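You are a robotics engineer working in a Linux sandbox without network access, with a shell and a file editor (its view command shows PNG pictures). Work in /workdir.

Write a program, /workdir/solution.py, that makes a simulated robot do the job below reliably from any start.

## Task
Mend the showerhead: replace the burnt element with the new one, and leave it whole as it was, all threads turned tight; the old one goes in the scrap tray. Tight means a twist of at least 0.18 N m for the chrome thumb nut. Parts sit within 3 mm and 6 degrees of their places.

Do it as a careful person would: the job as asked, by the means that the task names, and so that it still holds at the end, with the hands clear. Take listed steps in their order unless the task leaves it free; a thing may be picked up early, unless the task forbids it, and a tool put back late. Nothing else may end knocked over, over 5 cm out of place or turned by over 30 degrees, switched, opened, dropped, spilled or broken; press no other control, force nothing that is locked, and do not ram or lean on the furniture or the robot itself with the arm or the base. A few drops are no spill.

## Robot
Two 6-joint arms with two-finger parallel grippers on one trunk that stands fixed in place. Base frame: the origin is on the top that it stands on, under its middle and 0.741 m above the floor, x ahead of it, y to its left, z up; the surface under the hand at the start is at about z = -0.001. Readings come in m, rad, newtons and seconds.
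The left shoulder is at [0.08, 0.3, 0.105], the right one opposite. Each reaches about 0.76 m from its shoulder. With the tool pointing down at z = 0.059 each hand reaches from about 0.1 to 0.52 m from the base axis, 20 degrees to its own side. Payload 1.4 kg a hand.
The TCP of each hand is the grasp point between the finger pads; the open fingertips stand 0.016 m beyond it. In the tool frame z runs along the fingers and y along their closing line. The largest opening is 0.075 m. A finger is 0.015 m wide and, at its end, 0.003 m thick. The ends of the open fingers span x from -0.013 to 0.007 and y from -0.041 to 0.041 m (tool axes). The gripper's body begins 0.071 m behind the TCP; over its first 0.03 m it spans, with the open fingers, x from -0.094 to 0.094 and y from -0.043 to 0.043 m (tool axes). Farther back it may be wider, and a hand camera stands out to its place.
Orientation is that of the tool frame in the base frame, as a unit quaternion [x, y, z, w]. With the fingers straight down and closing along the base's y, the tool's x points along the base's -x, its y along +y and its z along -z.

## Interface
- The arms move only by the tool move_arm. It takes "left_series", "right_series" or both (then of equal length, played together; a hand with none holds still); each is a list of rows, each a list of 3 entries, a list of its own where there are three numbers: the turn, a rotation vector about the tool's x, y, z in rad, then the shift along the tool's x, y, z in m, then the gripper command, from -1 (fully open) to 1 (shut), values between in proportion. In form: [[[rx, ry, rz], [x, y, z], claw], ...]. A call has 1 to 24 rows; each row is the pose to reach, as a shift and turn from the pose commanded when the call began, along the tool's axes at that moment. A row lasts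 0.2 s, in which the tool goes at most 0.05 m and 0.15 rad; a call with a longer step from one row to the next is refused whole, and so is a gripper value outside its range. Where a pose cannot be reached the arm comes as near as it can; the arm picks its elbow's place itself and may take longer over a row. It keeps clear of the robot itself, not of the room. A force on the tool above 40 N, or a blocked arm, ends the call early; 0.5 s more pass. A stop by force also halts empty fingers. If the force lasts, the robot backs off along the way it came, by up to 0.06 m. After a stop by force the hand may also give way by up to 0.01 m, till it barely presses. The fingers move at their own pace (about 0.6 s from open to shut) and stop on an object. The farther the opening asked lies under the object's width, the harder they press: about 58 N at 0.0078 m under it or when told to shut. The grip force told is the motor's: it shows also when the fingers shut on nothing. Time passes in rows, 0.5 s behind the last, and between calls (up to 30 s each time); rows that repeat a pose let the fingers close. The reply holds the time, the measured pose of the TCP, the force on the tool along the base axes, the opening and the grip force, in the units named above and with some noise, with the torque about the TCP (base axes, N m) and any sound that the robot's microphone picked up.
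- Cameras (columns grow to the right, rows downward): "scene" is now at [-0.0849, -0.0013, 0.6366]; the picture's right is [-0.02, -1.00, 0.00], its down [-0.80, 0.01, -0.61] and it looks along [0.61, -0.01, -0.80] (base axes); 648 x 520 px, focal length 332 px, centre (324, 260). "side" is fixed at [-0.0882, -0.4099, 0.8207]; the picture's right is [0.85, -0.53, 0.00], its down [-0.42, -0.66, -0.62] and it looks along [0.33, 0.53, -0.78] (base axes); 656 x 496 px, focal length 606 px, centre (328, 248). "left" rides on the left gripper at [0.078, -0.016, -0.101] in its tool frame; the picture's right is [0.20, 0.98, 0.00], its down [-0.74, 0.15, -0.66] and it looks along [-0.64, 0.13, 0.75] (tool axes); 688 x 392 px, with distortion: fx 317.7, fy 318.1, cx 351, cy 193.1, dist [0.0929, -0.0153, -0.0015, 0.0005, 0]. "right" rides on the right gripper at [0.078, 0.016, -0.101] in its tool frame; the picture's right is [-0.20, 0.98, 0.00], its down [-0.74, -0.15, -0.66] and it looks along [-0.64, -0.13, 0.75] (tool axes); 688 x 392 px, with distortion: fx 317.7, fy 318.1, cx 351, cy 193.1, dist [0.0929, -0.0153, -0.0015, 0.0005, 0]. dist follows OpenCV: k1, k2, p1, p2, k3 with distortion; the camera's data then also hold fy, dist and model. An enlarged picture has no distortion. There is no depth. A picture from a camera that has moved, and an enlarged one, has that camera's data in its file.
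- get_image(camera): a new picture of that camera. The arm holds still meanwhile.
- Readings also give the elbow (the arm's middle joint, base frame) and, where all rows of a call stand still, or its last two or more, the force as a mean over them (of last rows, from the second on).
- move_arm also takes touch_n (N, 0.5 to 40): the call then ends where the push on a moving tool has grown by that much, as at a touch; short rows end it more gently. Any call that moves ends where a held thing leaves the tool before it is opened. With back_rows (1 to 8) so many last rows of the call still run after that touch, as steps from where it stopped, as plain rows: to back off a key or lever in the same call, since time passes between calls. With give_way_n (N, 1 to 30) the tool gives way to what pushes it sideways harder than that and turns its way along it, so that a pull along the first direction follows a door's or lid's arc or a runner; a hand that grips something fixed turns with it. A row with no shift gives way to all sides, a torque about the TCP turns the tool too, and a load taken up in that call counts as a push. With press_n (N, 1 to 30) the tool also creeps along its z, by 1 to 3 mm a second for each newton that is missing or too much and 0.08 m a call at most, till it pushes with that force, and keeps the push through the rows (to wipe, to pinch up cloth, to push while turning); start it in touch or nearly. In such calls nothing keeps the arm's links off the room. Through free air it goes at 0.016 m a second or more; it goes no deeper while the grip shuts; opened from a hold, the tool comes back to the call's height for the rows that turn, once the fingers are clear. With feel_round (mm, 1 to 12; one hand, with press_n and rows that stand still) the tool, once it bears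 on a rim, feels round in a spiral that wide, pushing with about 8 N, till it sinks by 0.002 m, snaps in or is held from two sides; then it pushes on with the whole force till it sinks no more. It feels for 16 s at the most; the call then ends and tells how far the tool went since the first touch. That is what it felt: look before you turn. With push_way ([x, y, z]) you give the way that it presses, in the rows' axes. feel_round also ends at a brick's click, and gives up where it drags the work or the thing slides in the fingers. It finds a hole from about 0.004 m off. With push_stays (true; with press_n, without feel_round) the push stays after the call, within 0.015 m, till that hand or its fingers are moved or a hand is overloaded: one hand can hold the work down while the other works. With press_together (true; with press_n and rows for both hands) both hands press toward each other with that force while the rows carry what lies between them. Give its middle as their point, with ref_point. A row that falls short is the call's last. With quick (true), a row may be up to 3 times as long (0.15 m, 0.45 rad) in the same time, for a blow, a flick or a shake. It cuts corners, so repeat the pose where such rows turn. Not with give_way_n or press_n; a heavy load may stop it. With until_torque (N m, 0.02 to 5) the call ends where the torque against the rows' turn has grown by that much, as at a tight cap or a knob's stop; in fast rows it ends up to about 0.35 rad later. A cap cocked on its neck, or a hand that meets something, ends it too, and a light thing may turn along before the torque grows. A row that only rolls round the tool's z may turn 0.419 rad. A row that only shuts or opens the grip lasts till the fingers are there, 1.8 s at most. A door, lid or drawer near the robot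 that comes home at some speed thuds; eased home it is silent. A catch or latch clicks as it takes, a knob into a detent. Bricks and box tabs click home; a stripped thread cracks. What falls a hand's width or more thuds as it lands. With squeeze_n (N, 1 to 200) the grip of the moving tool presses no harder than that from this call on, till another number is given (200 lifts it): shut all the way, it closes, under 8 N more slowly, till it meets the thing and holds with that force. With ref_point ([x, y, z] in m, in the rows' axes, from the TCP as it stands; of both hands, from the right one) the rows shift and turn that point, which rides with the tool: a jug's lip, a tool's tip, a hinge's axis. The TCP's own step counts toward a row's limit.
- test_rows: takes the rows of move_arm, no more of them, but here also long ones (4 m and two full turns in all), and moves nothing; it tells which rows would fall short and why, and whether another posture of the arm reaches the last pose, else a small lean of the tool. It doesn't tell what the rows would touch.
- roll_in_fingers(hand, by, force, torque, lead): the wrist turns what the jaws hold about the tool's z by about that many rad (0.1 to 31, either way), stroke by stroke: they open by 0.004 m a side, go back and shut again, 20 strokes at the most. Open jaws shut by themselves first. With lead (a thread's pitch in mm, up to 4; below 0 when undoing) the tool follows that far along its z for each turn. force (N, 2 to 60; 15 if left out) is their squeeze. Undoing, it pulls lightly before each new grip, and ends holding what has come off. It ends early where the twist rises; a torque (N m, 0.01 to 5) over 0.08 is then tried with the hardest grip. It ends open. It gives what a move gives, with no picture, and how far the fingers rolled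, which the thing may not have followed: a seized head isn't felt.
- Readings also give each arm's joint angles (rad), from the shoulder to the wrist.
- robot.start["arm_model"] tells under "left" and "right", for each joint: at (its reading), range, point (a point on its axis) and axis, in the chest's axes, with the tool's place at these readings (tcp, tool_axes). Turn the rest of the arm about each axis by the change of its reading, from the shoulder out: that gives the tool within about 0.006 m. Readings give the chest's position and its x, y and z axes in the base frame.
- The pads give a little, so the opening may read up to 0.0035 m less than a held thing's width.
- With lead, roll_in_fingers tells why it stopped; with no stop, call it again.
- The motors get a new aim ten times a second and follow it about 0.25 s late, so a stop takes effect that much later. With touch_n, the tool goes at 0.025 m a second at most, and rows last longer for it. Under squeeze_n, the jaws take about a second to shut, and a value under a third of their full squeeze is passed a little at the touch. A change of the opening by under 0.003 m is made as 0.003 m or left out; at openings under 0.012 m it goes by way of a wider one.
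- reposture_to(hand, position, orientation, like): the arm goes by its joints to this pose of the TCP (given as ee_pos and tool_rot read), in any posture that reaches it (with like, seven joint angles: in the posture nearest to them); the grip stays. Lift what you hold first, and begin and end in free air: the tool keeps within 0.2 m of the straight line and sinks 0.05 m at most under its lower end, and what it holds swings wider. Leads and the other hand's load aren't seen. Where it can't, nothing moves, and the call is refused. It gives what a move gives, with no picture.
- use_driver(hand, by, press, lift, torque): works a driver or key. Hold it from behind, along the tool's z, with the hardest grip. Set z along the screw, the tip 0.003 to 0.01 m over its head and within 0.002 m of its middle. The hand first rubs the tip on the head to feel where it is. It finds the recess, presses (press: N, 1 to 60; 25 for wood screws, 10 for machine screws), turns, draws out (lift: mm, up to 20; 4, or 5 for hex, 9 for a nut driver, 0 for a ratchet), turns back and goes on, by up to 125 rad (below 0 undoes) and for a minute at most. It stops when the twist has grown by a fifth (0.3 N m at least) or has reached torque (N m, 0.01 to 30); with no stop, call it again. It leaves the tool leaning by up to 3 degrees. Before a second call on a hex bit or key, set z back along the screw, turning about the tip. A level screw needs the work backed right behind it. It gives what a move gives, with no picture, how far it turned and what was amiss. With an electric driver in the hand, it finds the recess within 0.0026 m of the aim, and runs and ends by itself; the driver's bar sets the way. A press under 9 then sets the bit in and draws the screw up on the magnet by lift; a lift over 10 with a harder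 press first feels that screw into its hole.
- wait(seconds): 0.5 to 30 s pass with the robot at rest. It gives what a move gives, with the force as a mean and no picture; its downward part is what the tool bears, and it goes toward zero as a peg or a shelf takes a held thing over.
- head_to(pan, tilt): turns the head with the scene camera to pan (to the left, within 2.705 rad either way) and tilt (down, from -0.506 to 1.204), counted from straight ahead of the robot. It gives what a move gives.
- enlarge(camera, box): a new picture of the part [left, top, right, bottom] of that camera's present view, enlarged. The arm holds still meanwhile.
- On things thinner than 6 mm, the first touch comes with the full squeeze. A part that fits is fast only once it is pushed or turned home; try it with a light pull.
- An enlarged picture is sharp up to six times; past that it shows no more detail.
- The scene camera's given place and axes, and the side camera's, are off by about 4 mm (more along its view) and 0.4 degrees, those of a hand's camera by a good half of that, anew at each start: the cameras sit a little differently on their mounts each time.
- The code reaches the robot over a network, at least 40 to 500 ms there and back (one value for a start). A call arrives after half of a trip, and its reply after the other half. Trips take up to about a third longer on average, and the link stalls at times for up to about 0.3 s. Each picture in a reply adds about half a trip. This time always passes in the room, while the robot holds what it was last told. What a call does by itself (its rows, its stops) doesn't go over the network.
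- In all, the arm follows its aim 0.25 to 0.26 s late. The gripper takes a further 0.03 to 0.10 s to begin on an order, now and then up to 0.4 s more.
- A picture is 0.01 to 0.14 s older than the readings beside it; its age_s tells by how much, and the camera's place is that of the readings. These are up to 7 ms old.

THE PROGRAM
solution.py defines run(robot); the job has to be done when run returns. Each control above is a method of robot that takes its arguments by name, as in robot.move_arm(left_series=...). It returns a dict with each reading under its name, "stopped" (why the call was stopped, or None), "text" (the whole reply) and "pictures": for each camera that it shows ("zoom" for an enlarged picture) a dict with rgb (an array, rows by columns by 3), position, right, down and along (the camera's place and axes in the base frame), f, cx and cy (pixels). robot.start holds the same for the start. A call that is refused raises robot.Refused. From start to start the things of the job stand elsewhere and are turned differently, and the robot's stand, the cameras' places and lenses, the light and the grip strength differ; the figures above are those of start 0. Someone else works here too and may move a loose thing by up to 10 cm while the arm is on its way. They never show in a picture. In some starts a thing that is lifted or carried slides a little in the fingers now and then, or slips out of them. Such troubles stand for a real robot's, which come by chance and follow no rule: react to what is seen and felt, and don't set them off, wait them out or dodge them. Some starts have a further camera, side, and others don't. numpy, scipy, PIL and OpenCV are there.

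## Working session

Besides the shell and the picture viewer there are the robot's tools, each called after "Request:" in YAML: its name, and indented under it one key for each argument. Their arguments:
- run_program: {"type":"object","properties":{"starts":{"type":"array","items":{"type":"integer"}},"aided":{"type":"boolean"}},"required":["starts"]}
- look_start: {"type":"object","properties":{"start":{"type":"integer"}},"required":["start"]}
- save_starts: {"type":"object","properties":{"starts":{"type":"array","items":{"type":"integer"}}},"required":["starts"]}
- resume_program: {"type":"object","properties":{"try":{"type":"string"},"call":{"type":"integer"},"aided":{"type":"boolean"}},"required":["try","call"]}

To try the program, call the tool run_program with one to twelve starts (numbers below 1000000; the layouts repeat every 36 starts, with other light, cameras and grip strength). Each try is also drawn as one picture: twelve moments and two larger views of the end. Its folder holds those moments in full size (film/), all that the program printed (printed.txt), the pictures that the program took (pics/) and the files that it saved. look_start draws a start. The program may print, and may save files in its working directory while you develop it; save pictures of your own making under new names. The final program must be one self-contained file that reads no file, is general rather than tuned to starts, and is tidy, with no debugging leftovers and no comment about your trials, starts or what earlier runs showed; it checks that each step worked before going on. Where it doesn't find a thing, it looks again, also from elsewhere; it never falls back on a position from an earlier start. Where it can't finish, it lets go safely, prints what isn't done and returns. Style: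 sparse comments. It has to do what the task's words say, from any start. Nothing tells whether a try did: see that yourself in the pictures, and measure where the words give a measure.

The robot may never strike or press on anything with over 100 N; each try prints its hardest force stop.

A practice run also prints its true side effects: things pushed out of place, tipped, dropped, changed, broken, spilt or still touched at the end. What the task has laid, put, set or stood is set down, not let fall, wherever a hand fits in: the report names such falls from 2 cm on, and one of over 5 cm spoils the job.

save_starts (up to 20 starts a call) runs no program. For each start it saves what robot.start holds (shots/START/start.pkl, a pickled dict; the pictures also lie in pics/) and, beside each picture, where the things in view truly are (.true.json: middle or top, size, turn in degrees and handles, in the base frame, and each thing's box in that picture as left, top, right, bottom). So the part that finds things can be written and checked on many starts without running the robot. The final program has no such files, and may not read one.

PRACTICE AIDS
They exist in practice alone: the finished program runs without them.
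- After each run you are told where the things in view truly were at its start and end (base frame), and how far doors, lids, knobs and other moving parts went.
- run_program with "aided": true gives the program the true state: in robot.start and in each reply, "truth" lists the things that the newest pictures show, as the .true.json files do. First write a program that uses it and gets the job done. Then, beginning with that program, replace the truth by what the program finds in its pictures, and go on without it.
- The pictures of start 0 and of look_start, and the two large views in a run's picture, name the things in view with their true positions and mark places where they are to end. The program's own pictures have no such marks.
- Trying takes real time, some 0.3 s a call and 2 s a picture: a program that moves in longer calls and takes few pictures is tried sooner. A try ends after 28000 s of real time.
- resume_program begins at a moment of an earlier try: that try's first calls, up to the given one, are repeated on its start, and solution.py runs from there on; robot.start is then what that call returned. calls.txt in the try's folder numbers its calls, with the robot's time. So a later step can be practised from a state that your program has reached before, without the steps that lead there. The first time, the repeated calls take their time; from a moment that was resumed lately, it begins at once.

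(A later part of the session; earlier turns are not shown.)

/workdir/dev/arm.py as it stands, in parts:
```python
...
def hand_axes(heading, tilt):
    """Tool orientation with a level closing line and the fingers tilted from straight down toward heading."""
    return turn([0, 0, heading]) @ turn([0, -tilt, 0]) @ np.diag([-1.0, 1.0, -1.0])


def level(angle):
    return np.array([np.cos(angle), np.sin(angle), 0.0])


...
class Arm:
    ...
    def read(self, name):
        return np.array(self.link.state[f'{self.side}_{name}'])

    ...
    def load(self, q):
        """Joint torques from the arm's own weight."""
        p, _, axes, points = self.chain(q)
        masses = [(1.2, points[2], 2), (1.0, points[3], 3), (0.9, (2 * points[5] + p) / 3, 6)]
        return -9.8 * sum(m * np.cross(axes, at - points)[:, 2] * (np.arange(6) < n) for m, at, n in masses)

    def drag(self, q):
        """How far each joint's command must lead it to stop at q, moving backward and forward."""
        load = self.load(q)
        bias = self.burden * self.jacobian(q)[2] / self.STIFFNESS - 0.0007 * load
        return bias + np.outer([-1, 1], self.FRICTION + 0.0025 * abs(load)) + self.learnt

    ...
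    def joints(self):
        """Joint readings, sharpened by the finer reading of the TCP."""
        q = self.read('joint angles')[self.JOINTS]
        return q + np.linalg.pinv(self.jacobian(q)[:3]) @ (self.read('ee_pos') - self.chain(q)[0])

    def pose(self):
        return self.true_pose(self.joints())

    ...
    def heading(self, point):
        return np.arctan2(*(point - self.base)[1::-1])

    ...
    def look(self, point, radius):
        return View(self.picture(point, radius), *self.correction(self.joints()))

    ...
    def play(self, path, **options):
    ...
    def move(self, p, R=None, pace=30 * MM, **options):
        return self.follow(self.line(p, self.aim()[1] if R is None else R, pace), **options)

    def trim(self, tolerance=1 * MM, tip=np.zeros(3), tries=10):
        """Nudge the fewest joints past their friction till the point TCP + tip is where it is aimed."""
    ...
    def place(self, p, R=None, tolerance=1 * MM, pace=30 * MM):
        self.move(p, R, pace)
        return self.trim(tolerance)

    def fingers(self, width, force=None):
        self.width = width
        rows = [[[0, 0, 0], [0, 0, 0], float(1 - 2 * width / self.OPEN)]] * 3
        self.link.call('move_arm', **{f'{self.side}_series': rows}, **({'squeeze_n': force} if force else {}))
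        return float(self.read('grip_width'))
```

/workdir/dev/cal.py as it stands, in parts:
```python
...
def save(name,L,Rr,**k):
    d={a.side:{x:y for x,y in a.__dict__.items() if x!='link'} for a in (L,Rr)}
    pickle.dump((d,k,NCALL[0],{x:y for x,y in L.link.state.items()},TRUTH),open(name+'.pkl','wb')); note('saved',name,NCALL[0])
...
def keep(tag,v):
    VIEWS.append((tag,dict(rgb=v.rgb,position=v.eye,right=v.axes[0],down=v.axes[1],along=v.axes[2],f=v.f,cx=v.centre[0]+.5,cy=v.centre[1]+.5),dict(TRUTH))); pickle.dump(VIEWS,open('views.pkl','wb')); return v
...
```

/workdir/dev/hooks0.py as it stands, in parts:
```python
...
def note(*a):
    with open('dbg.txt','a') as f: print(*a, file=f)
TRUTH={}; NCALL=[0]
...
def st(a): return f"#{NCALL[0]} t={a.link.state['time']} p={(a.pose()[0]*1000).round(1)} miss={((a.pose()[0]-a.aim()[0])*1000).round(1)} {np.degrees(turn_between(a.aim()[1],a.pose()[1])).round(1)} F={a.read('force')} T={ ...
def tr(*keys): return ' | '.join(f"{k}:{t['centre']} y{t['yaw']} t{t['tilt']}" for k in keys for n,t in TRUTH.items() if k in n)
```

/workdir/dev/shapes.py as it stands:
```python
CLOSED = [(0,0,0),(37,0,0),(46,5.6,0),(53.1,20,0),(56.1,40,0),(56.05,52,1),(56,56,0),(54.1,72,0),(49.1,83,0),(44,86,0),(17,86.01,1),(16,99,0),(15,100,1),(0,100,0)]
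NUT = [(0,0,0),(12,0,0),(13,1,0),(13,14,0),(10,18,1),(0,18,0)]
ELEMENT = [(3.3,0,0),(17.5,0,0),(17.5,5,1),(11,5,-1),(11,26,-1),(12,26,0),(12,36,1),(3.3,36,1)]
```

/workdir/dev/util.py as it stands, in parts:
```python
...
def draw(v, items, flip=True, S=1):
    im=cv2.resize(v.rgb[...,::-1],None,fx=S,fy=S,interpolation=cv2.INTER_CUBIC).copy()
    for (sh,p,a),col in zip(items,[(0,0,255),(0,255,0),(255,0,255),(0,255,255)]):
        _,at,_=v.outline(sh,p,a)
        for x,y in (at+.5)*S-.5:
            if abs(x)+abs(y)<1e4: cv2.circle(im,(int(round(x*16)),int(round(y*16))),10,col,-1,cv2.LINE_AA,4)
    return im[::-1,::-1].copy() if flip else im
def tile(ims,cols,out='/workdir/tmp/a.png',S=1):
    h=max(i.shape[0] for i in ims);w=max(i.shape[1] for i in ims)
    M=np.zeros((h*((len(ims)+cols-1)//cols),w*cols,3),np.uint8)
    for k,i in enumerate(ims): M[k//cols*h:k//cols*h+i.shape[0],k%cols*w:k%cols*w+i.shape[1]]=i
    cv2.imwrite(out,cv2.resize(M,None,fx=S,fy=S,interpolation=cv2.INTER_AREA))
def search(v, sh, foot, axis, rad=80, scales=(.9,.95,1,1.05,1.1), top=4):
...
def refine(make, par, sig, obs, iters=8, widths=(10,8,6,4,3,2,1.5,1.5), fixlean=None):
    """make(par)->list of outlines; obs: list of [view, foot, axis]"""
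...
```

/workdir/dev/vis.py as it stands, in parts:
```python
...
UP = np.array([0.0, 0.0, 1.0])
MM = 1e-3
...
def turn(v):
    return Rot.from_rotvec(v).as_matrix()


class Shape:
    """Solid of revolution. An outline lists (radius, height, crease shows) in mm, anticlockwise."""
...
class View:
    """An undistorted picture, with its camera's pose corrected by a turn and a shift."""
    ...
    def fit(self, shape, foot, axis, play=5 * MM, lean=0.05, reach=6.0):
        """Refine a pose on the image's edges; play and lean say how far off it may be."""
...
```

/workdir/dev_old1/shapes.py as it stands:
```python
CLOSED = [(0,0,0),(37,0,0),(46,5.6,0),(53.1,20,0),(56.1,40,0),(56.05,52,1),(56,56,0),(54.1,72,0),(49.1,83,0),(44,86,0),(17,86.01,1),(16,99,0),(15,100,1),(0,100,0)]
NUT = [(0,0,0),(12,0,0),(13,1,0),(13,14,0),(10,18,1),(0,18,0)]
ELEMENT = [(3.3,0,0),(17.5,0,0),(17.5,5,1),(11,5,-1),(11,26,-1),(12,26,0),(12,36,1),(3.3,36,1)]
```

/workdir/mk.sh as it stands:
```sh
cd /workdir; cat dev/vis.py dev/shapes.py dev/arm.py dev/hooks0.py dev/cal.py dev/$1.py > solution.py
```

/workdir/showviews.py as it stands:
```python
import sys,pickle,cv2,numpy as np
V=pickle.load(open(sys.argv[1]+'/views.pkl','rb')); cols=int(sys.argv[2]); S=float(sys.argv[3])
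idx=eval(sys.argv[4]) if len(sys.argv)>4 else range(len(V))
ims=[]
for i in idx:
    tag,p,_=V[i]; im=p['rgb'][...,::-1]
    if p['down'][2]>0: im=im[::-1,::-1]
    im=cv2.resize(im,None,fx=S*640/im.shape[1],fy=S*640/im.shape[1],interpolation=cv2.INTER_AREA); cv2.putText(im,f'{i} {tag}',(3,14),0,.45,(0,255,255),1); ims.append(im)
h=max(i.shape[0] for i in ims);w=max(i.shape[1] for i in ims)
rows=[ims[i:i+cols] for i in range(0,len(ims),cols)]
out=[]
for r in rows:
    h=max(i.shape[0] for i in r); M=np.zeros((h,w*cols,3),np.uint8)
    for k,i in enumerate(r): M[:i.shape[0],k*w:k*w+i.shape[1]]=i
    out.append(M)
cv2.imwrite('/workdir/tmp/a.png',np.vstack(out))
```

View /workdir/tmp/a.png

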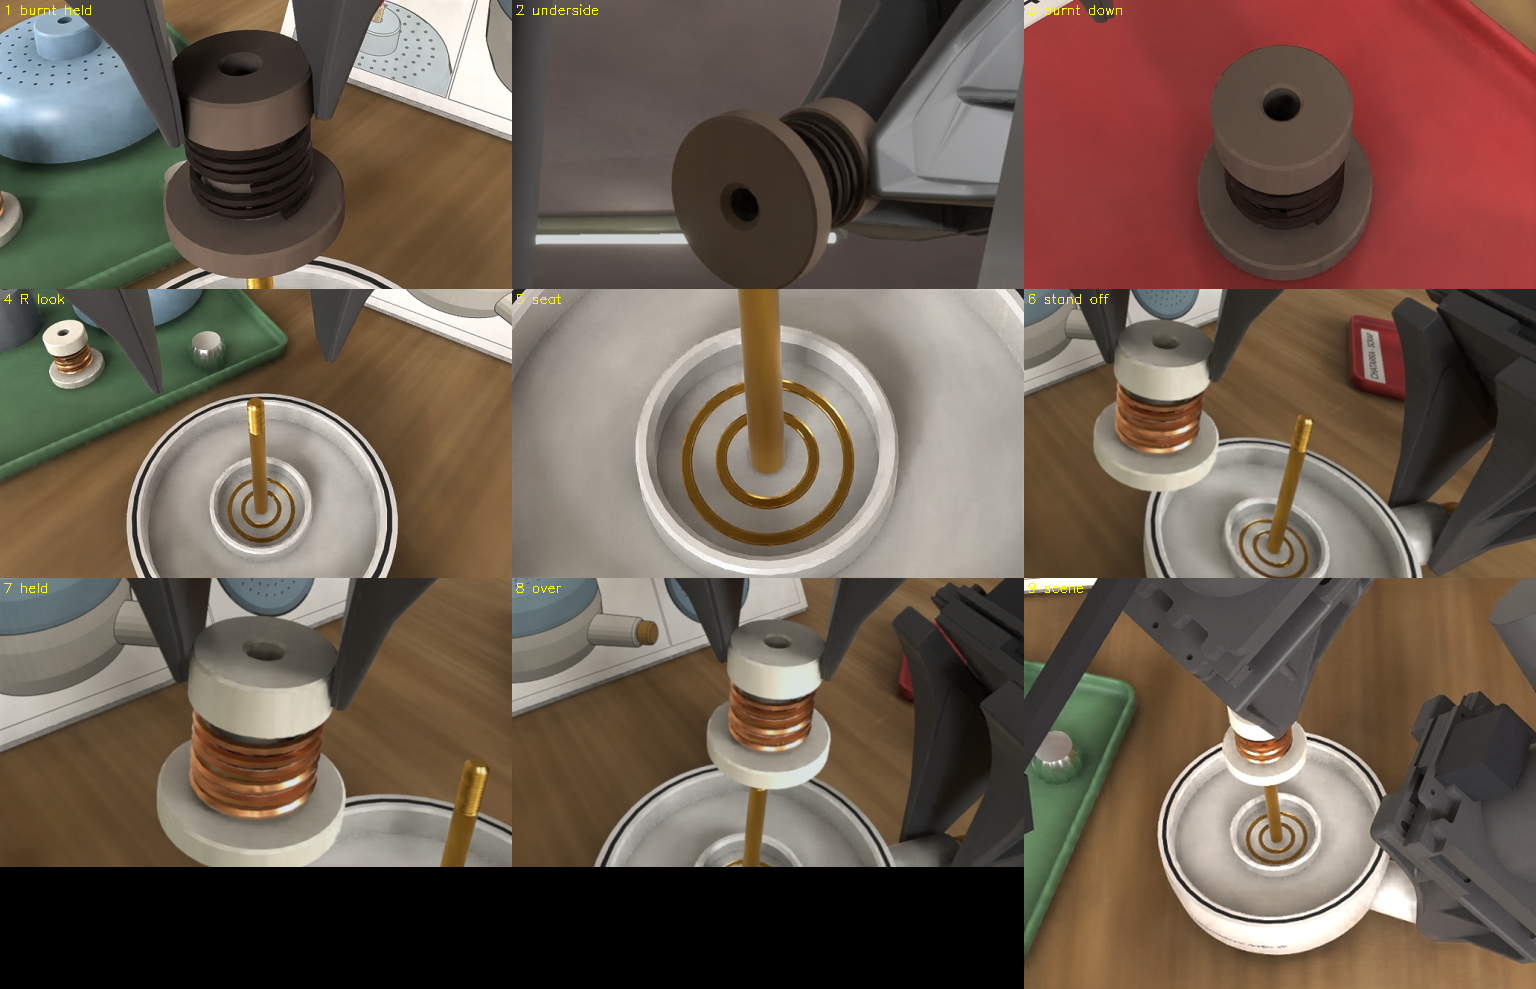

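```bash
cd /workdir
cat > tmp/r2.py <<'EOF'
exec(open('/workdir/dev/util.py').read())
np.set_printoptions(precision=2,suppress=True,linewidth=200)
V=lambda r:pickle.load(open(f'runs/0{r}_start6/views.pkl','rb'))
A,B,C,D=V(14),V(15),V(18),V(22)
def body(p):
    R,g1,g0,ri,s1,s0,sh,a1,a0,b1,b0,rs,hc,rt,ht=p
    return [(0,0,0),(37,0,0),(46,5.6,0),(53.1,20,0),(R,40,0),(R,52,0),(g1,52,1),(g0,52,1),(ri,52,0),(ri,40,0),(s1,40,0),(s1,sh,1),(s0,sh,0),(s0,40,0),(a1,40,1),(a0,40,1),(b1,40,1),(b0,40,1),(rs,40,0),(rs,hc,0),(rt,ht,0),(0,ht,0)]
def elem(p):
    R,hf,r,hh,rh,c,c0=p
    return [(3.3,0,0),(R-c0,0,0),(R,c0,0),(R,hf-c,0),(R-c,hf,1),(12,hf,-1),(12,hh,-1),(r,hh,0),(r,36-c,0),(r-c,36,1),(rh,36,1)]
def ob(x,name,h): v=View(x[1]); return [v,np.array(x[2][name]['centre'])-h*MM*UP,UP]
ims=[]
def go(mk,p,sig,obs,lean=.005,play=.006):
    T=[o[1] for o in obs]
    for o in obs:
        f,a,sc=o[0].search(Shape(*mk(p)),o[1],UP,play,.02,np.arange(-6,7,3)*MM); o[1:]=[f,a,lean]
    p,sd=refine(mk,p,sig,obs,widths=(5,4,3,2,2,1.5,1.5,1.5)); print(p,sd)
    for o,t in zip(obs,T):
        f,a,sc=o[0].fit(Shape(*mk(p)),o[1],UP,lean=.03); print((f-t)*1000,np.degrees(a[:2]),round(sc,2))
    for o in (obs[0],obs[-1]): ims.append(draw(o[0],[(Shape(*mk(p)),o[1],o[2])]))
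go(lambda p:[body(p)],[56,53.55,52,50.2,22.2,19.5,46.2,15.5,13.5,9.3,7.3,2.5,109.8,1.5,111],[.02]+[1]*14,[ob(D[i],'shower head body',55)for i in (4,6)] and [[View(D[i][1]),np.array([.278,.031,-.003]),UP] for i in (4,6)])
go(lambda p:[elem(p)],[18.5,5,13.5,26,3.8,.6,.5],[.3,1,.3,1,1,.3,.3],[ob(x,'new element',18) for x in C[3:10]+C[11:12]+D[7:8]]+[ob(x,'burnt element',18) for x in D[1:2]],.02)
v=View(D[3][1]); print(v.search(Shape(elem([18.5,5,13.5,26,3.8,.6,.5])),np.array([.312,-.269,0]),UP,.015,.03,np.arange(-9,10,3)*MM))
def nut(p):
    r0,r1,h1,r2,h=p
    return [(0,0,0),(r0,0,0),(r1,h1,0),(r2,h,1),(0,h,0)]
go(lambda p:[nut(p)],[12.7,12.7,14,10,18],[.3,.3,1,1,.02],[ob(x,'chrome thumb nut',9) for x in A[:2]+V(13)],.02)
tile(ims,2)
EOF
python3 tmp/r2.py
```

```text
[ 56.    53.62  51.96  49.35  22.14  19.19  46.2   14.71  13.16   8.69   7.2    2.68 109.95   1.55 111.09] [0.02 0.04 0.04 0.07 0.03 0.06 0.08 0.03 0.04 0.04 0.05 0.03 0.27 0.74 0.6 ]
[1.47 0.14 0.15] [0.14 0.3 ] 0.9
[ 1.55  2.44 -1.77] [0.09 0.05] 0.74
[18.54  6.   13.54 26.42  4.13  0.66  0.48] [0.11 0.19 0.08 0.06 0.03 0.01 0.22]
[ 2.02  1.98 -1.79] [ 0.18 -0.13] 0.68
[ 1.16  0.94 -1.73] [0.31 0.04] 0.72
[ 1.8   1.94 -1.8 ] [ 0.04 -0.43] 0.73
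[ 1.5   1.58 -1.87] [ 0.08 -0.19] 0.75
[ 1.12  1.21 -2.37] [ 0.01 -0.37] 0.81
[ 1.12  1.15 -2.39] [ 0.01 -0.43] 0.76
[ 2.87  0.9  -2.41] [-0.1  -0.12] 0.74
[ 3.49  1.18 -1.82] [-0.43 -0.22] 0.69
[ 2.79  1.54 -2.2 ] [ 0.18 -0.35] 0.68
[ 1.61  0.64 -0.2 ] [-0.15  0.79] 0.72
(array([ 0.31, -0.27,  0.  ]), array([0.01, 0.  , 1.  ]), 0.5313648486864325)
[12.8  12.95 13.74 10.12 18.  ] [0.08 0.07 0.16 0.06 0.02]
[ 6.09 -0.24 -5.47] [-0.57  0.01] 0.47
[ 2.21  1.32 -3.98] [ 0.22 -0.74] 0.54
[ 7.71 -2.7  -4.49] [0.21 0.99] 0.49
```

View /workdir/tmp/a.png

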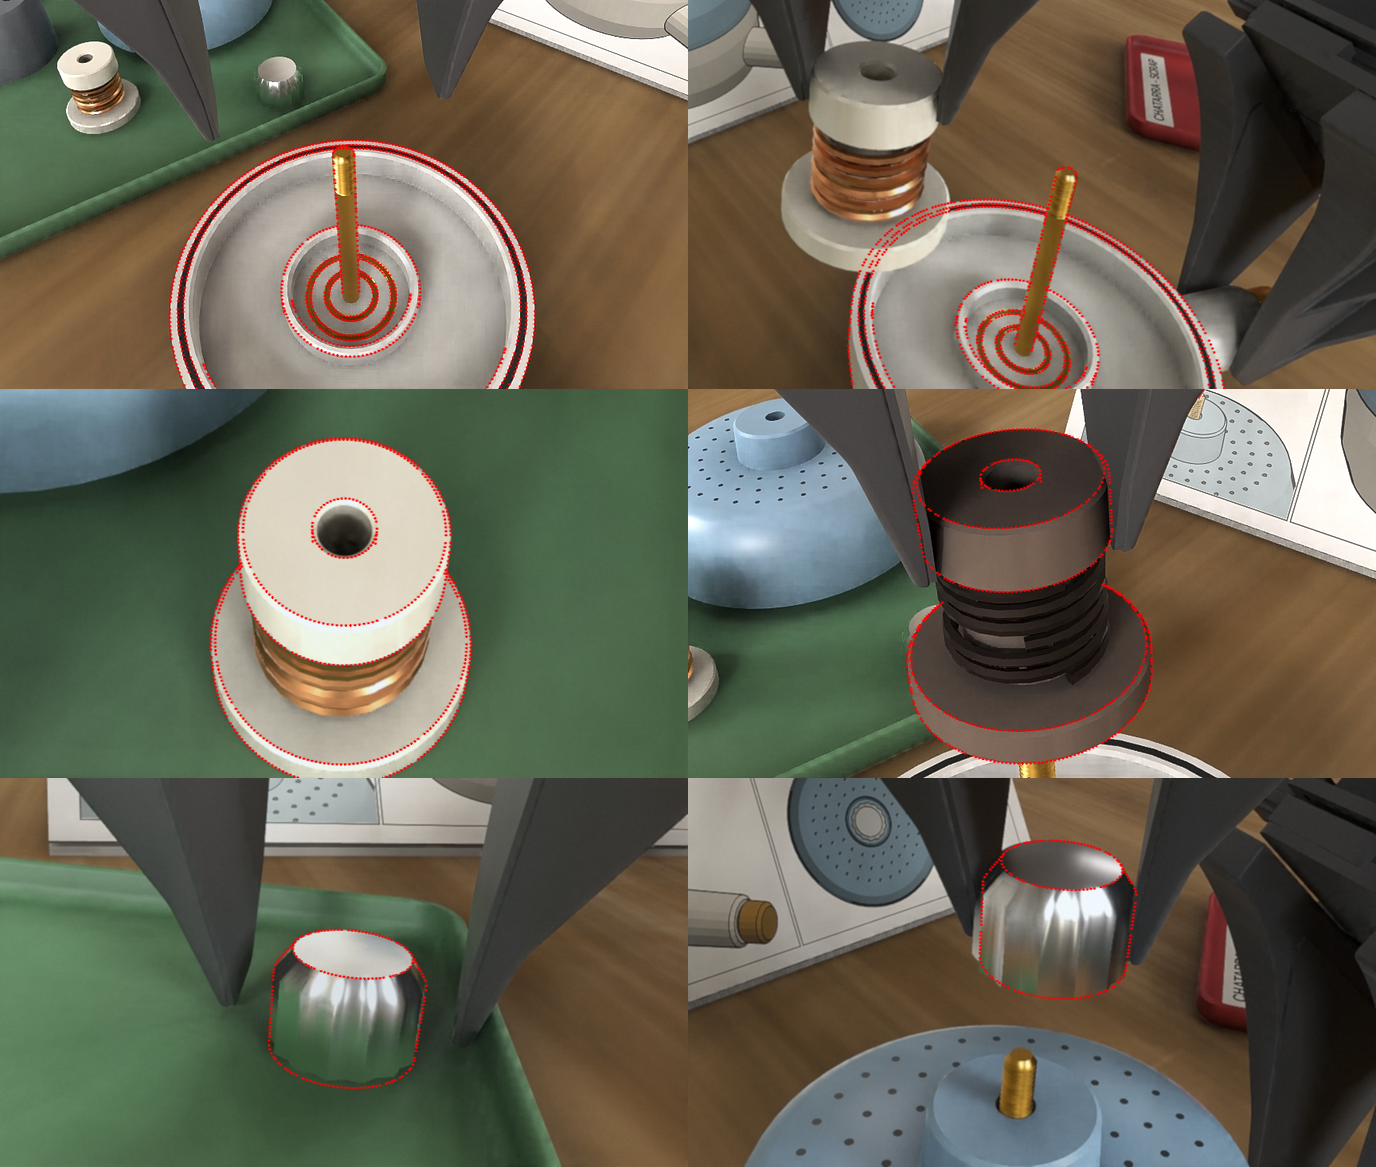

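```bash
cd /workdir && cat > tmp/r3.py <<'EOF'
src=open('tmp/r2.py').read(); exec(src[:src.index('go(lambda')])
v=View(D[3][1]); S=Shape(elem([18.5,6,13.5,26.4,4.1,.65,.5])); f,a,sc=v.search(S,np.array([.312,-.269,0]),UP,.015,.03,np.arange(-9,10,3)*MM); print(f*1000,np.degrees(a),sc,D[3][2]['burnt element'])
for i in (0,4):
    v=View(D[i][1]); f,a,sc=v.search(S,np.array([.281,.213,0.001]),UP,.015,.03,np.arange(-9,10,3)*MM); print(f*1000,np.degrees(a),sc)
EOF
python3 tmp/r3.py; cat runs/022_start6/calls.txt | tail -30 | tr '\n' ';'; ls runs/022_start6/pics | tail -22 | tr '\n' ' '
```

```text
[ 310.65 -269.79    1.31] [ 0.57  0.14 57.29] 0.667175490541891 {'name': 'burnt element', 'centre': [0.3, -0.277, 0.019], 'size': [0.037, 0.035, 0.036], 'yaw': -154.0, 'tilt': 0, 'foot_top_z': [0.001, 0.037]}
[274.67 211.8    0.75] [ 0.31 -0.23 57.29] 0.7123136188889119
[274.65 211.44   0.88] [ 0.29 -0.03 57.3 ] 0.7069980943313802
266 647.2 s move_arm;267 651.0 s move_arm;268 651.3 s enlarge;269 655.2 s move_arm;270 659.9 s move_arm;271 662.5 s move_arm;272 665.0 s move_arm;273 666.6 s move_arm;274 669.0 s move_arm;275 669.2 s enlarge;276 671.9 s move_arm;277 675.9 s move_arm;278 676.2 s enlarge;279 676.9 s enlarge;280 680.0 s move_arm;281 681.4 s move_arm;282 684.3 s move_arm;283 686.3 s move_arm;284 687.9 s move_arm;285 690.2 s move_arm;286 692.6 s move_arm;287 694.6 s move_arm;288 696.5 s move_arm;289 699.3 s move_arm;290 702.1 s move_arm;291 702.3 s enlarge;292 702.7 s enlarge;293 705.2 s move_arm;294 705.5 s enlarge;295 705.9 s enlarge;305_zoom.json 305_zoom.png 316_zoom.json 316_zoom.png 319_zoom.json 319_zoom.png 327_zoom.json 327_zoom.png 330_zoom.json 330_zoom.png 331_zoom.json 331_zoom.png 344_zoom.json 344_zoom.png 345_zoom.json 345_zoom.png 347_zoom.json 347_zoom.png 348_zoom.json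 348_zoom.png 
```

```bash
cd /workdir
cat > dev/shapes.py <<'EOF'


CLOSED = [(0,0,0),(37,0,0),(46,5.6,0),(53.1,20,0),(56.1,40,0),(56.05,52,1),(56,56,0),(54.1,72,0),(49.1,83,0),(44,86,0),(17,86.01,1),(16,99,0),(15,100,1),(0,100,0)]
class Part:
    """Heights in mm: grip and hole above its own foot, seat above the body's foot. Weight in N."""

    def __init__(self, name, outline, seat, grip, hole, width, weight):
        self.name, self.shape, self.weight = name, Shape(outline), weight
        self.seated = [(r, h + seat, crease) for r, h, crease in outline]
        self.seat, self.grip, self.hole, self.width = seat * MM, grip * MM, hole * MM, width * MM


BODY = [(0, 0, 0), (37, 0, 0), (46, 5.6, 0), (53.1, 20, 0), (56, 40, 0), (56, 52, 0), (53.6, 52, 1), (52, 52, 1),
        (49.6, 52, 0), (49.6, 40, 0), (22.15, 40, 0), (22.15, 46.2, 1), (19.3, 46.2, 0), (19.3, 40, 0),
        (14.7, 40, 1), (13.2, 40, 1), (8.7, 40, 1), (7.2, 40, 1), (2.65, 40, 0), (2.65, 110, 0), (1.5, 111, 0),
        (0, 111, 0)]
ELEMENT = [(0, 0, 0), (18, 0, 0), (18.5, 0.5, 0), (18.5, 5.35, 0), (17.85, 6, 1), (12, 6, -1), (12, 26.4, -1),
           (13.5, 26.4, 0), (13.5, 35.35, 0), (12.85, 36, 1), (4.1, 36, 1), (0, 36, 0)]
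OLD = Part('burnt element', ELEMENT, 40, 34.5, 0, 25.5, 0.3)
NEW = Part('new element', ELEMENT, 40, 34.5, 0, 25.5, 0.3)
CHAMBER = Part('heating chamber', [(0, 0, 0), (26.75, 0, 0), (26.75, 38.4, 0), (24.95, 42, 1), (3.45, 42, 1),
                                   (0, 42, 0)], 40, 36, 39, 53, 0.3)
PLATE = Part('spray plate', [(0, 0, 0), (49, 0, -1), (49, 6, 0), (56, 6, 0), (56, 10, 0), (54.1, 26, 0),
                             (49.1, 37, 0), (44, 40, 0), (17, 40, 1), (16, 53, 0), (15, 54, 1), (3.45, 54, 1),
                             (0, 54, 0)], 46, 53, 37, 30.5, 0.9)
NUT = Part('thumb nut', [(0, 0, 0), (12.5, 0, 0), (12.5, 13.5, 0), (9.75, 18, 1), (0, 18, 0)], 100, 13, 0, 24.6, 0.3)
EOF
cat > dev/e17.py <<'EOF'

def gp(part,foot,a,tilt,up=0):
    R=hand_axes(a,np.radians(tilt)); return foot+(part.grip+up)*UP-R[:,2]*.007,R
def measure(L,part,stack,foot,a,tilt):
    side=part.shape.radius+.035
    L.move(*gp(part,foot+side*level(a+np.pi/2)-.04*level(a),a,tilt,.122))
    S=Shape(BODY,*[p.seated for p in stack])
    f,ax,sc=keep('body',L.look(foot+.075*UP,.06)).search(S,foot,UP,.008,.03,np.arange(-6,7,3)*MM)
    p,R=L.pose(); g=p+R[:,2]*.007-part.grip*UP
    g2,gax,sc2=keep('held',L.look(g+part.shape.height/2*UP,max(part.shape.radius,.02)*1.35)).search(part.shape,g,UP,.006,.05,np.arange(-4,5,2)*MM)
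    note('body',f*1000,np.degrees(ax[:2]),round(sc,2),'held',g2*1000,(g2-g)*1000,np.degrees(gax[:2]),round(sc2,2),tr(part.name))
    R2=turn(np.cross(gax,ax))@R; off=R2@R.T@(g2-p)
    return lambda h,d=np.zeros(3):(f+h*ax+d-off,R2), off+part.hole*ax
def test(L,part,at,tip,offs):
    entry=.111-part.hole
    L.move(*at(.122))
    for d in offs:
        d=np.array([*d,0])*MM
        L.move(*at(entry+.008,d),pace=.01); L.move(*at(entry+.003,d),pace=.003); n=NCALL[0]; ok=L.trim(.5*MM,tip); n=NCALL[0]-n
        L.move(*at(entry-.007,d),pace=.002,free=False); note(d*1000,ok,n,st(L),tr(part.name))
def run(robot):
    link,L,Rr,k=load(robot,'/workdir/runs/022_start6/s5.pkl'); foot=k['foot']; pin=k['pin']; a=k['a']; tilt=25
    def bear(force):
        rows=[]
        for L.burden in np.linspace(L.burden,force,4)[1:]: rows.append(L.goal+L.drag(L.goal).mean(0))
        L.play(rows+rows[-1:]*2); note(force,st(L),tr('new','body'))
    L.burden=.3
    at,tip=measure(L,NEW,[],foot,a,tilt)
    offs=[(0,0),(2,0),(-2,0),(0,2),(0,-2),(3.5,0),(-3.5,0),(0,3.5),(0,-3.5),(0,0)]
    test(L,NEW,at,tip,offs)
    for h in (.08,.06,.05,.036): L.move(*at(h),pace=.005,free=False); note(h,st(L),tr('new','body'))
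    L.goal=L.joints(); L.fingers(0,200)
    for f in (4,8,12,16,20): bear(-f)
    bear(0); L.fingers(.05); note(tr('new','body'))
    L.move(*gp(NEW,foot,a,tilt,.1)); keep('in',L.look(foot+.07*UP,.06)); L.move(*gp(NEW,foot,a,tilt,.12))
    stack=[NEW]
    for part,name in ((CHAMBER,'grey heating chamber'),(PLATE,'pale blue spray plate'),(NUT,'chrome thumb nut')):
        e=np.array(TRUTH[name]['centre'])-part.shape.height/2*UP+[.002,.002,-.002]; h=L.heading(e)+(-.5 if part is CHAMBER else 0)
        L.move(*gp(part,e,h,tilt,.12)); L.fingers(min(.075,part.width+.022)); L.move(*gp(part,e,h,8,.045))
        f,ax,sc=keep('find',L.look(e+part.shape.height/2*UP,max(part.shape.radius,.02)*1.4)).search(part.shape,e,UP,.01,.02,np.arange(-4,5,2)*MM); note('find',(f-e)*1000,sc)
        L.move(*gp(part,f,h,tilt,.025)); L.place(*gp(part,f,h,tilt),pace=.008); keep('pre',L.look(f+part.shape.height/2*UP,max(part.shape.radius,.02)*1.4)); L.fingers(0,30); note(st(L),tr(name)); L.burden=part.weight
        L.move(*gp(part,f,h,tilt,.122)); note(st(L))
        at,tip=measure(L,part,stack,foot,a,tilt)
        if part is NUT: break
        test(L,part,at,tip,offs)
        for h in (.055,part.seat-.004): L.move(*at(h),pace=.005,free=False); note(h,st(L),tr(name,'body'))
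        L.burden=0; L.move(*at(part.seat),free=False); L.fingers(min(.075,part.width+.022)); note(tr(name,'body')); stack.append(part)
        L.move(*gp(NEW,foot,a,tilt,.11)); keep('in',L.look(foot+.07*UP,.06)); L.move(*gp(NEW,foot,a,tilt,.12))
    save('s6',L,Rr,foot=foot,pin=pin,a=a)
EOF
sh mk.sh e17
```

```text
(no output)
```

Request:
resume_program:
  try: "022_start6"
  call: 295
  aided: true

```text
start 6: the program ran to its end; ended at 1511 s after 394 calls; force stops 0; side effects: sh body is still touched; sh nut is still touched; picture: runs/023_start6/film.png
truly, at the start (base frame, m): shower head body middle [0.273, -0.012, 0.052], turned -106.0 degrees; pale blue spray plate middle [0.281, 0.015, 0.07], turned -106.0 degrees; new element middle [0.281, 0.213, 0.019], turned 70.0 degrees; chrome thumb nut middle [0.281, 0.015, 0.106], turned -106.0 degrees; scrap tray inside top [0.312, -0.269, 0.001], turned -58.0 degrees; scrap tray middle [0.312, -0.269, 0.003], turned -58.0 degrees; shower parts tray middle [0.302, 0.242, 0.003], turned -107.0 degrees; shower head leaflet middle [0.582, 0.006, 0.129], turned -86.0 degrees
truly, at the end (base frame, m): shower head body middle [0.277, 0.011, 0.054], turned -113.0 degrees; grey heating chamber middle [0.288, 0.036, 0.059], turned -76.0 degrees; pale blue spray plate middle [0.378, 0.249, 0.028], turned -68.0 degrees; new element middle [0.288, 0.037, 0.057], turned 39.0 degrees; chrome thumb nut middle [0.281, 0.09, 0.117], turned -154.0 degrees; burnt element middle [0.299, -0.276, 0.019], turned -153.0 degrees; scrap tray inside top [0.312, -0.269, 0.001], turned -58.0 degrees; shower parts tray middle [0.302, 0.24, 0.003], turned -107.0 degrees; scrap tray middle [0.312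, -0.269, 0.003], turned -58.0 degrees; shower head leaflet middle [0.582, 0.006, 0.129], turned -86.0 degrees
```

```bash
cd /workdir && cat runs/023_start6/dbg.txt | sed 's/  */ /g; s/ T=\[[^]]*\]//; s/ gf=[0-9.]*//; s/ t=[0-9.]*//; s/new element//; s/\(grey \)*heating chamber//; s/\(pale blue \)*spray plate//' | awk 'NR<42 || NR>52' | cut -c1-200; python3 showviews.py runs/023_start6 4 0.6
```

```text
body [280.6082 34.1161 -4.8538] [0.1296 0.0376] 0.76 held [294.6522 98.5996 114.0316] [-0.2168 -0.3935 -3.6082] [-0.1214 -0.1297] 0.69 :[0.291, 0.097, 0.134] y40.0 t0
[0. 0. 0.] True 5 #307 p=[279.6 36.1 143.8] miss=[ 0.2 -0.9 0.2] [-0. -0. -0.] F=[ 0.3 0. -1.2] w=0.0259 :[0.279, 0.032, 0.119] y41.0 t0
[2. 0. 0.] False 10 #320 p=[280.9 36.4 142.7] miss=[-0.5 -0.6 -0.9] [0.1 0. 0.1] F=[-1.4 0.2 0. ] w=0.0259 :[0.279, 0.032, 0.118] y41.0 t1
[-2. 0. 0.] True 3 #326 p=[276.9 37.7 150.3] miss=[-0.5 0.7 6.7] [-0.5 -0.5 -0.2] F=[-1.2 -0.6 3.5] w=0.0259 :[0.275, 0.033, 0.126] y40.0 t0
[0. 2. 0.] False 10 #339 p=[278.9 39.8 150.4] miss=[-0.4 0.8 6.8] [-0.3 -0.2 0.1] F=[-0.4 -0.2 -0.1] w=0.0259 :[0.277, 0.035, 0.126] y41.0 t1
[ 0. -2. 0.] True 3 #345 p=[279.9 35.7 143. ] miss=[ 0.5 0.7 -0.6] [0.2 0.1 0.3] F=[-0.2 0.1 -0.5] w=0.0259 :[0.278, 0.032, 0.118] y41.0 t1
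[3.5 0. 0. ] True 2 #350 p=[281.8 36.9 148. ] miss=[-1.1 -0.1 4.4] [-0.5 -0. -0. ] F=[ 1.1 -0.8 2. ] w=0.0259 :[0.28, 0.032, 0.123] y40.0 t2
[-3.5 0. 0. ] True 3 #356 p=[275.3 37.5 150.2] miss=[-0.6 0.5 6.7] [-0.7 -0.6 0.2] F=[-1.6 2.4 2.1] w=0.0259 :[0.274, 0.034, 0.126] y41.0 t1
[0. 3.5 0. ] True 1 #360 p=[279.1 40.8 150.2] miss=[-0.2 0.3 6.6] [-0.6 -0.3 0.2] F=[-0.7 0.1 2.5] w=0.0259 :[0.277, 0.036, 0.126] y40.0 t1
[ 0. -3.5 0. ] True 5 #368 p=[279.2 32.8 149.9] miss=[-0.2 -0.7 6.3] [-0.7 -0.7 -0.4] F=[-0.7 0.8 2.9] w=0.0259 :[0.278, 0.029, 0.126] y40.0 t1
[0. 0. 0.] False 10 #381 p=[280.7 36.4 143.9] miss=[ 1.3 -0.6 0.3] [-0.1 -0.2 0.1] F=[ 0.4 -1.3 -0.1] w=0.0259 :[0.279, 0.032, 0.119] y41.0 t2
0.08 #382 p=[279.7 37.3 119.6] miss=[ 0.4 0.3 -0. ] [0. 0. 0.1] F=[ 0.7 -0.9 -0.6] w=0.0259 new:[0.279, 0.033, 0.095] y41.0 t1 | body:[0.268, 0.007, 0.052] y-112.0 t0
0.06 #383 p=[278.9 36.6 98.6] miss=[-0.4 -0.3 -1. ] [ 0.2 0.2 -0.1] F=[-0.3 0.9 -1.3] w=0.0259 new:[0.278, 0.033, 0.074] y41.0 t1 | body:[0.268, 0.007, 0.052] y-111.0 t0
0.05 #384 p=[279.1 36.9 90.1] miss=[-0.1 -0.1 0.5] [0.1 0. 0. ] F=[-0.3 0.9 -0.4] w=0.0259 new:[0.278, 0.033, 0.065] y41.0 t1 | body:[0.268, 0.007, 0.052] y-111.0 t0
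0.036 #385 p=[279.5 36.7 80.6] miss=[ 0.2 -0.3 5. ] [-0.2 -0.2 0. ] F=[ 0.3 -1. 3.8] w=0.0259 new:[0.278, 0.032, 0.056] y41.0 t0 | body:[0.268, 0.007, 0.052] y-111.0 t0
-4 #387 p=[279. 36.7 80.3] miss=[-0.5 -0. -0.3] [ 0.1 0. -0.1] F=[-0.2 -0.7 3. ] w=0.0259 new:[0.278, 0.032, 0.056] y41.0 t0 | body:[0.268, 0.007, 0.052] y-111.0 t0
-8 #388 p=[278.8 37.2 80. ] miss=[-0.7 0.5 -0.6] [ 0.2 0.1 -0. ] F=[0.9 0.2 4.5] w=0.0259 new:[0.278, 0.032, 0.056] y41.0 t0 | body:[0.268, 0.007, 0.052] y-111.0 t0
-12 #389 p=[278.5 37.5 79.5] miss=[-1. 0.8 -1.1] [ 0.4 0.1 -0.1] F=[ 0.5 -0.3 8.6] w=0.0259 new:[0.278, 0.032, 0.056] y41.0 t0 | body:[0.268, 0.007, 0.052] y-111.0 t0
-16 #390 p=[278.5 38.1 79. ] miss=[-1. 1.4 -1.6] [ 0.5 0.2 -0. ] F=[ 0.9 -0.1 12.9] w=0.0259 new:[0.278, 0.033, 0.056] y41.0 t0 | body:[0.268, 0.007, 0.052] y-111.0 t0
-20 #391 p=[277.6 39.4 78.2] miss=[-1.9 2.7 -2.4] [ 0.9 0.5 -0. ] F=[-0.8 -0.6 16.9] w=0.0259 new:[0.278, 0.033, 0.056] y41.0 t0 | body:[0.268, 0.007, 0.052] y-111.0 t0
0 #392 p=[278.9 36.7 81.1] miss=[-0.6 -0. 0.5] [ 0. -0. -0.1] F=[ 0.2 -0.6 2.2] w=0.0259 new:[0.278, 0.033, 0.056] y41.0 t0 | body:[0.268, 0.007, 0.052] y-111.0 t0
new:[0.278, 0.033, 0.056] y41.0 t0 | body:[0.268, 0.007, 0.052] y-111.0 t0
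find [-1.3134 -1.1789 0.6654] 0.7316159920082465
#405 p=[264.7 301.3 40.6] miss=[-0.4 0.1 -1.4] [-0.1 0.1 0.1] F=[-1. -1. 0.5] w=0.053 :[0.266, 0.298, 0.022] y-54.0 t0
#406 p=[265.4 300.1 166.1] miss=[ 0.3 -1.1 2.1] [-0.1 -0.4 -0.1] F=[0.7 0.8 0.1] w=0.053
body [279.3415 34.6087 -4.2287] [ 0.4505 -0.9805] 0.52 held [302.0138 104.4611 117.1614] [ 0.1699 -0.4836 0.6467] [ 0.135 -0.4343] 0.71 :[0.3, 0.103, 0.14] y-76.0 t0
[0. 0. 0.] True 0 #413 p=[277.8 36.5 102.6] miss=[-0.2 0.6 0.2] [ 0.2 -0.2 -0.1] F=[-0.6 -0.3 -0.3] w=0.053 :[0.278, 0.032, 0.083] y-76.0 t1
[2. 0. 0.] True 3 #419 p=[280.6 35.3 107.8] miss=[ 0.6 -0.5 5.3] [-0.1 -0.2 -0.1] F=[-0.8 0.5 2.6] w=0.053 :[0.28, 0.03, 0.089] y-76.0 t1
[-2. 0. 0.] True 1 #423 p=[277. 36.9 100.9] miss=[ 1. 1. -1.6] [ 0.4 -0.3 0.4] F=[ 0. -1.1 0.1] w=0.053 :[0.277, 0.033, 0.081] y-75.0 t1
[0. 2. 0.] False 10 #436 p=[278.7 36.9 103.4] miss=[ 0.7 -1. 0.9] [-0.1 -0. 0.3] F=[1. 0. 0.1] w=0.053 :[0.279, 0.033, 0.084] y-75.0 t1
[ 0. -2. 0.] False 10 #449 p=[277.4 36.2 102.1] miss=[-0.6 2.3 -0.4] [ 0.5 -0.1 0.1] F=[-1.9 1.3 -1.8] w=0.0529 :[0.278, 0.032, 0.083] y-76.0 t1
[3.5 0. 0. ] True 6 #458 p=[280.5 36.9 106.5] miss=[-1.1 1.1 4. ] [ 0.1 0.4 -0.2] F=[0.4 0.1 3.7] w=0.0529 :[0.279, 0.032, 0.087] y-76.0 t1
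[-3.5 0. 0. ] True 7 #468 p=[276.7 33.2 108.8] miss=[ 2.2 -2.6 6.3] [-0.8 -0.6 0.1] F=[ 1.5 -0.7 1.7] w=0.0529 :[0.276, 0.028, 0.09] y-76.0 t0
[0. 3.5 0. ] False 10 #481 p=[278.4 37.8 100.8] miss=[ 0.4 -1.6 -1.6] [-0.3 -0.2 -0.4] F=[-0.6 -0.4 -0.6] w=0.0529 :[0.279, 0.034, 0.081] y-76.0 t0
[ 0. -3.5 0. ] False 10 #494 p=[279.5 29.8 108.5] miss=[ 1.5 -2.6 6.1] [-0.7 -0.5 0.1] F=[-0.6 -0.2 3.7] w=0.0529 :[0.279, 0.025, 0.09] y-76.0 t0
[0. 0. 0.] True 9 #506 p=[278.5 36.8 106. ] miss=[0.5 0.9 3.6] [-0.1 -0.2 0.2] F=[ 0.1 -0.3 0.1] w=0.0529 :[0.278, 0.032, 0.087] y-75.0 t1
0.055 #507 p=[278. 38. 94.] miss=[0. 1.9 1.5] [-0.1 -0.3 0.2] F=[-0.7 0.9 -2. ] w=0.0529 :[0.278, 0.033, 0.075] y-75.0 t1 | body:[0.268, 0.007, 0.052] y-112.0 t0
0.036000000000000004 #508 p=[278.9 37.2 76.8] miss=[1.1 0.8 3.3] [-0.1 -0.4 0.2] F=[1.5 0.4 1.4] w=0.0529 :[0.278, 0.032, 0.058] y-75.0 t0 | body:[0.268, 0.007, 0.052] y-112.0 t0
:[0.278, 0.033, 0.058] y-75.0 t0 | body:[0.268, 0.007, 0.052] y-112.0 t0
find [-0.4435 -1.8327 -0.3982] 0.8243732845184419
#525 p=[364.9 256.8 59.1] miss=[0.2 0.3 1.2] [-0. -0.5 -0.3] F=[-0.4 -0.3 -0.2] w=0.0302 :[0.366, 0.255, 0.028] y-65.0 t0
[ 0. -3.5 0. ] False 10 #647 p=[273.8 31. 113. ] miss=[ 1. -1.9 -21.2] [-0.8 -0.4 -0.5] F=[ 0. 0.6 -0.2] w=0.0 :[0.378, 0.251, 0.028] y-67.0 t0
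[0. 0. 0.] False 10 #660 p=[273.2 35.5 110.5] miss=[ 0.3 -0.9 -23.7] [-0.1 -0.2 -0.1] F=[-0.1 -0.5 0. ] w=0.0 :[0.378, 0.251, 0.028] y-67.0 t0
0.055 #661 p=[272. 34.3 100.1] miss=[ -0.8 -2.2 -22.1] [-0.7 -0.1 -0.3] F=[-1.6 -0.1 0.1] w=0.0 :[0.378, 0.251, 0.028] y-67.0 t0 | body:[0.269, 0.007, 0.052] y-112.0 t0
0.041999999999999996 #662 p=[272.5 31.8 93.5] miss=[ -0.3 -4.8 -15.7] [-1.5 -0.1 -0.3] F=[-1.3 -1.3 1.9] w=0.0 :[0.378, 0.251, 0.028] y-67.0 t0 | body:[0.269, 0.007, 0.052] y-112.0 t0
:[0.378, 0.251, 0.028] y-67.0 t0 | body:[0.275, 0.009, 0.053] y-113.0 t1
find [-3.7721 -1.0389 2.1379] 0.5440777441489928
#685 p=[350. 151.5 14.8] miss=[ 3.4 -1.8 -5.6] [-0.5 -1.6 -0.5] F=[0. 0.8 4.5] w=0.0248 chrome thumb nut:[0.352, 0.15, 0.01] y-127.0 t1
#686 p=[342.4 155.8 127.3] miss=[ -4.2 2.6 -15.2] [-0.6 -1.1 -0.4] F=[-0.1 -0.5 -0.5] w=0.0246
body [287.1921 41.3716 0.7399] [ 0.3123 -0.9 ] 0.19 held [286.9225 88.5689 103.0861] [ 2.1904 -3.0021 -1.4064] [-0.2971 2.9435] 0.39 thumb nut:[0.281, 0.09, 0.117] y-154.0 t1
saved s6 689
```

View /workdir/tmp/a.png

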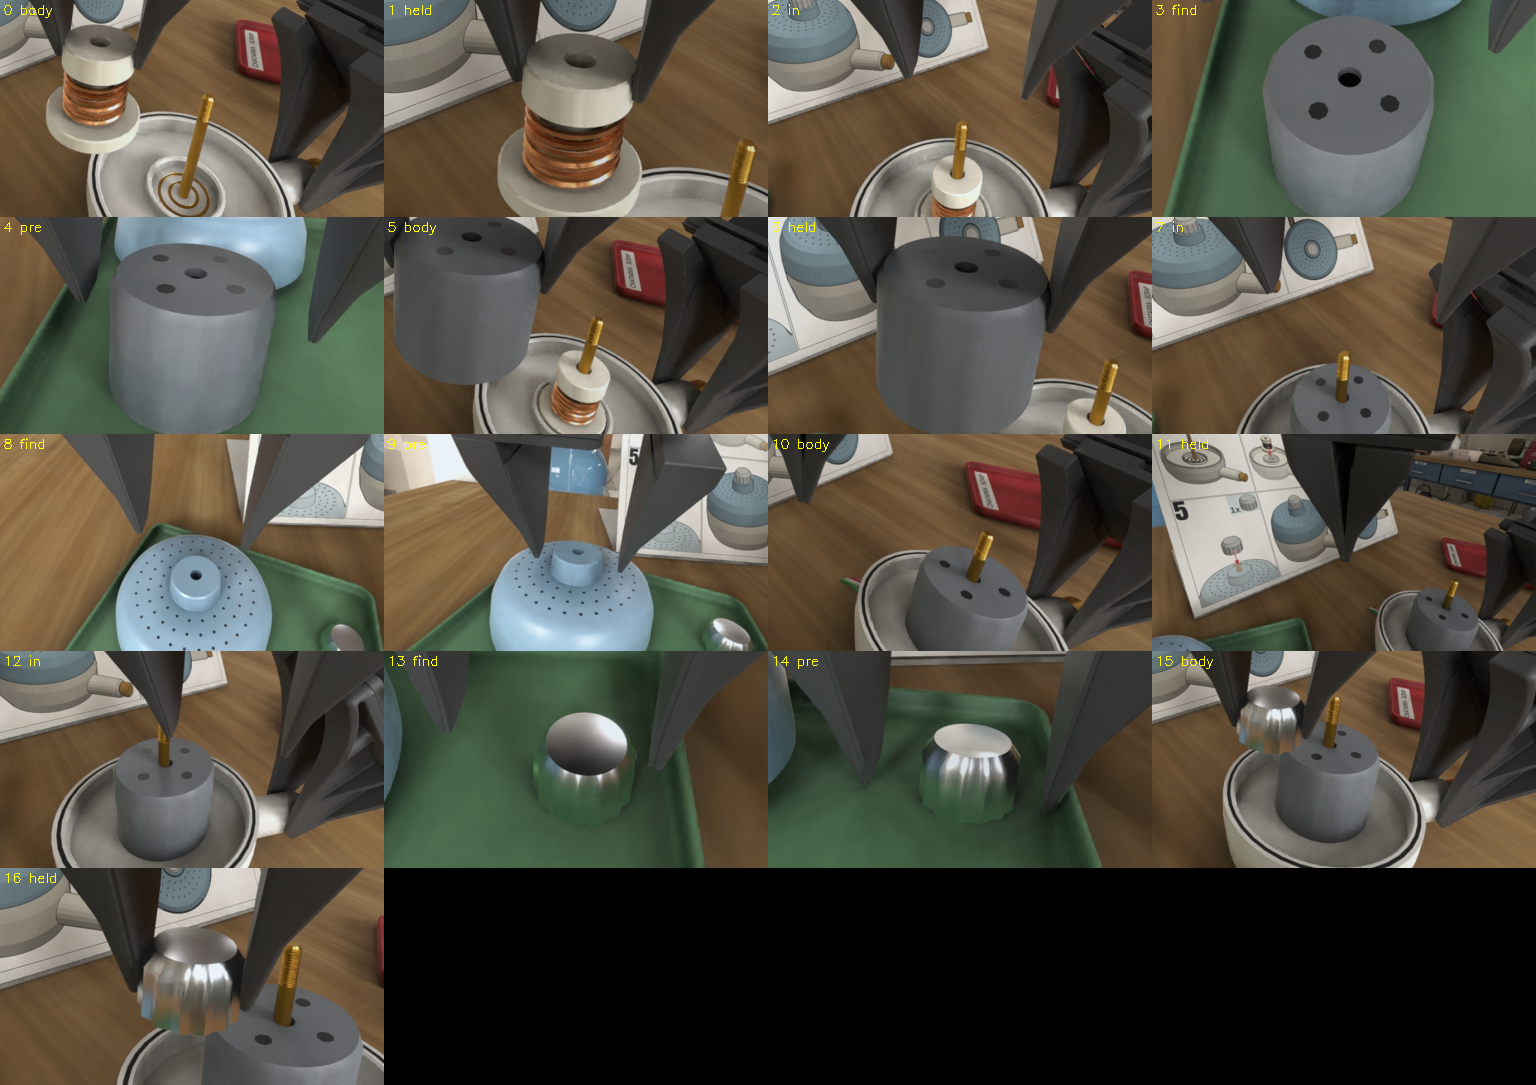

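```bash
cd /workdir && cat runs/023_start6/dbg.txt | sed 's/  */ /g; s/ T=\[[^]]*\]//;' | sed -n 41,46p | cut -c1-250; grep -n "STOP\|MSG" runs/023_start6/dbg.txt; sed -n 522,530p runs/023_start6/calls.txt; cat runs/023_start6/printed.txt | tail
```

```text
#525 t=1179.8 p=[364.9 256.8 59.1] miss=[0.2 0.3 1.2] [-0. -0.5 -0.3] F=[-0.4 -0.3 -0.2] w=0.0302 gf=27.9 pale blue spray plate:[0.366, 0.255, 0.028] y-65.0 t0
STOP 526 stopped in row 4 (left hand): the held thing left the tool; the commanded pose is now the measured one
#526 t=1181.9 p=[365.7 256.2 155.9] miss=[ 1.1 -0.4 -24.1] [-0.1 -1. -0.4] F=[-0.9 -0.4 -2.3] w=0.0 gf=0.0
body [279.8366 36.2705 -4.4919] [-0.0127 -0.3143] 0.73 held [329.1401 127.687 77.7819] [ 7.2555 4.7282 -12.0317] [-1.7372 -2.6513] 0.11 spray plate:[0.378, 0.251, 0.028] y-67.0 t0
[0. 0. 0.] False 10 #543 t=1216.0 p=[273.4 36.1 110.2] miss=[ 0.5 -0.3 -24. ] [-0.5 -0.2 0.1] F=[-1.5 0.2 0.2] w=0.0 gf=0.1 spray plate:[0.378, 0.251, 0.028] y-67.0 t0
[2. 0. 0.] False 10 #556 t=1242.8 p=[273.5 34.6 111.1] miss=[ -1.4 -1.8 -23. ] [-0.6 0.2 -0.4] F=[-0.5 0.2 0.9] w=0.0 gf=0.0 spray plate:[0.378, 0.251, 0.028] y-67.0 t0
42:STOP 526 stopped in row 4 (left hand): the held thing left the tool; the commanded pose is now the measured one
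522 1175.0 s move_arm
523 1177.0 s move_arm
524 1177.2 s enlarge
525 1179.8 s move_arm
526 1181.9 s move_arm
527 1185.1 s move_arm
528 1185.3 s enlarge
529 1186.0 s enlarge
530 1188.8 s move_arm
```

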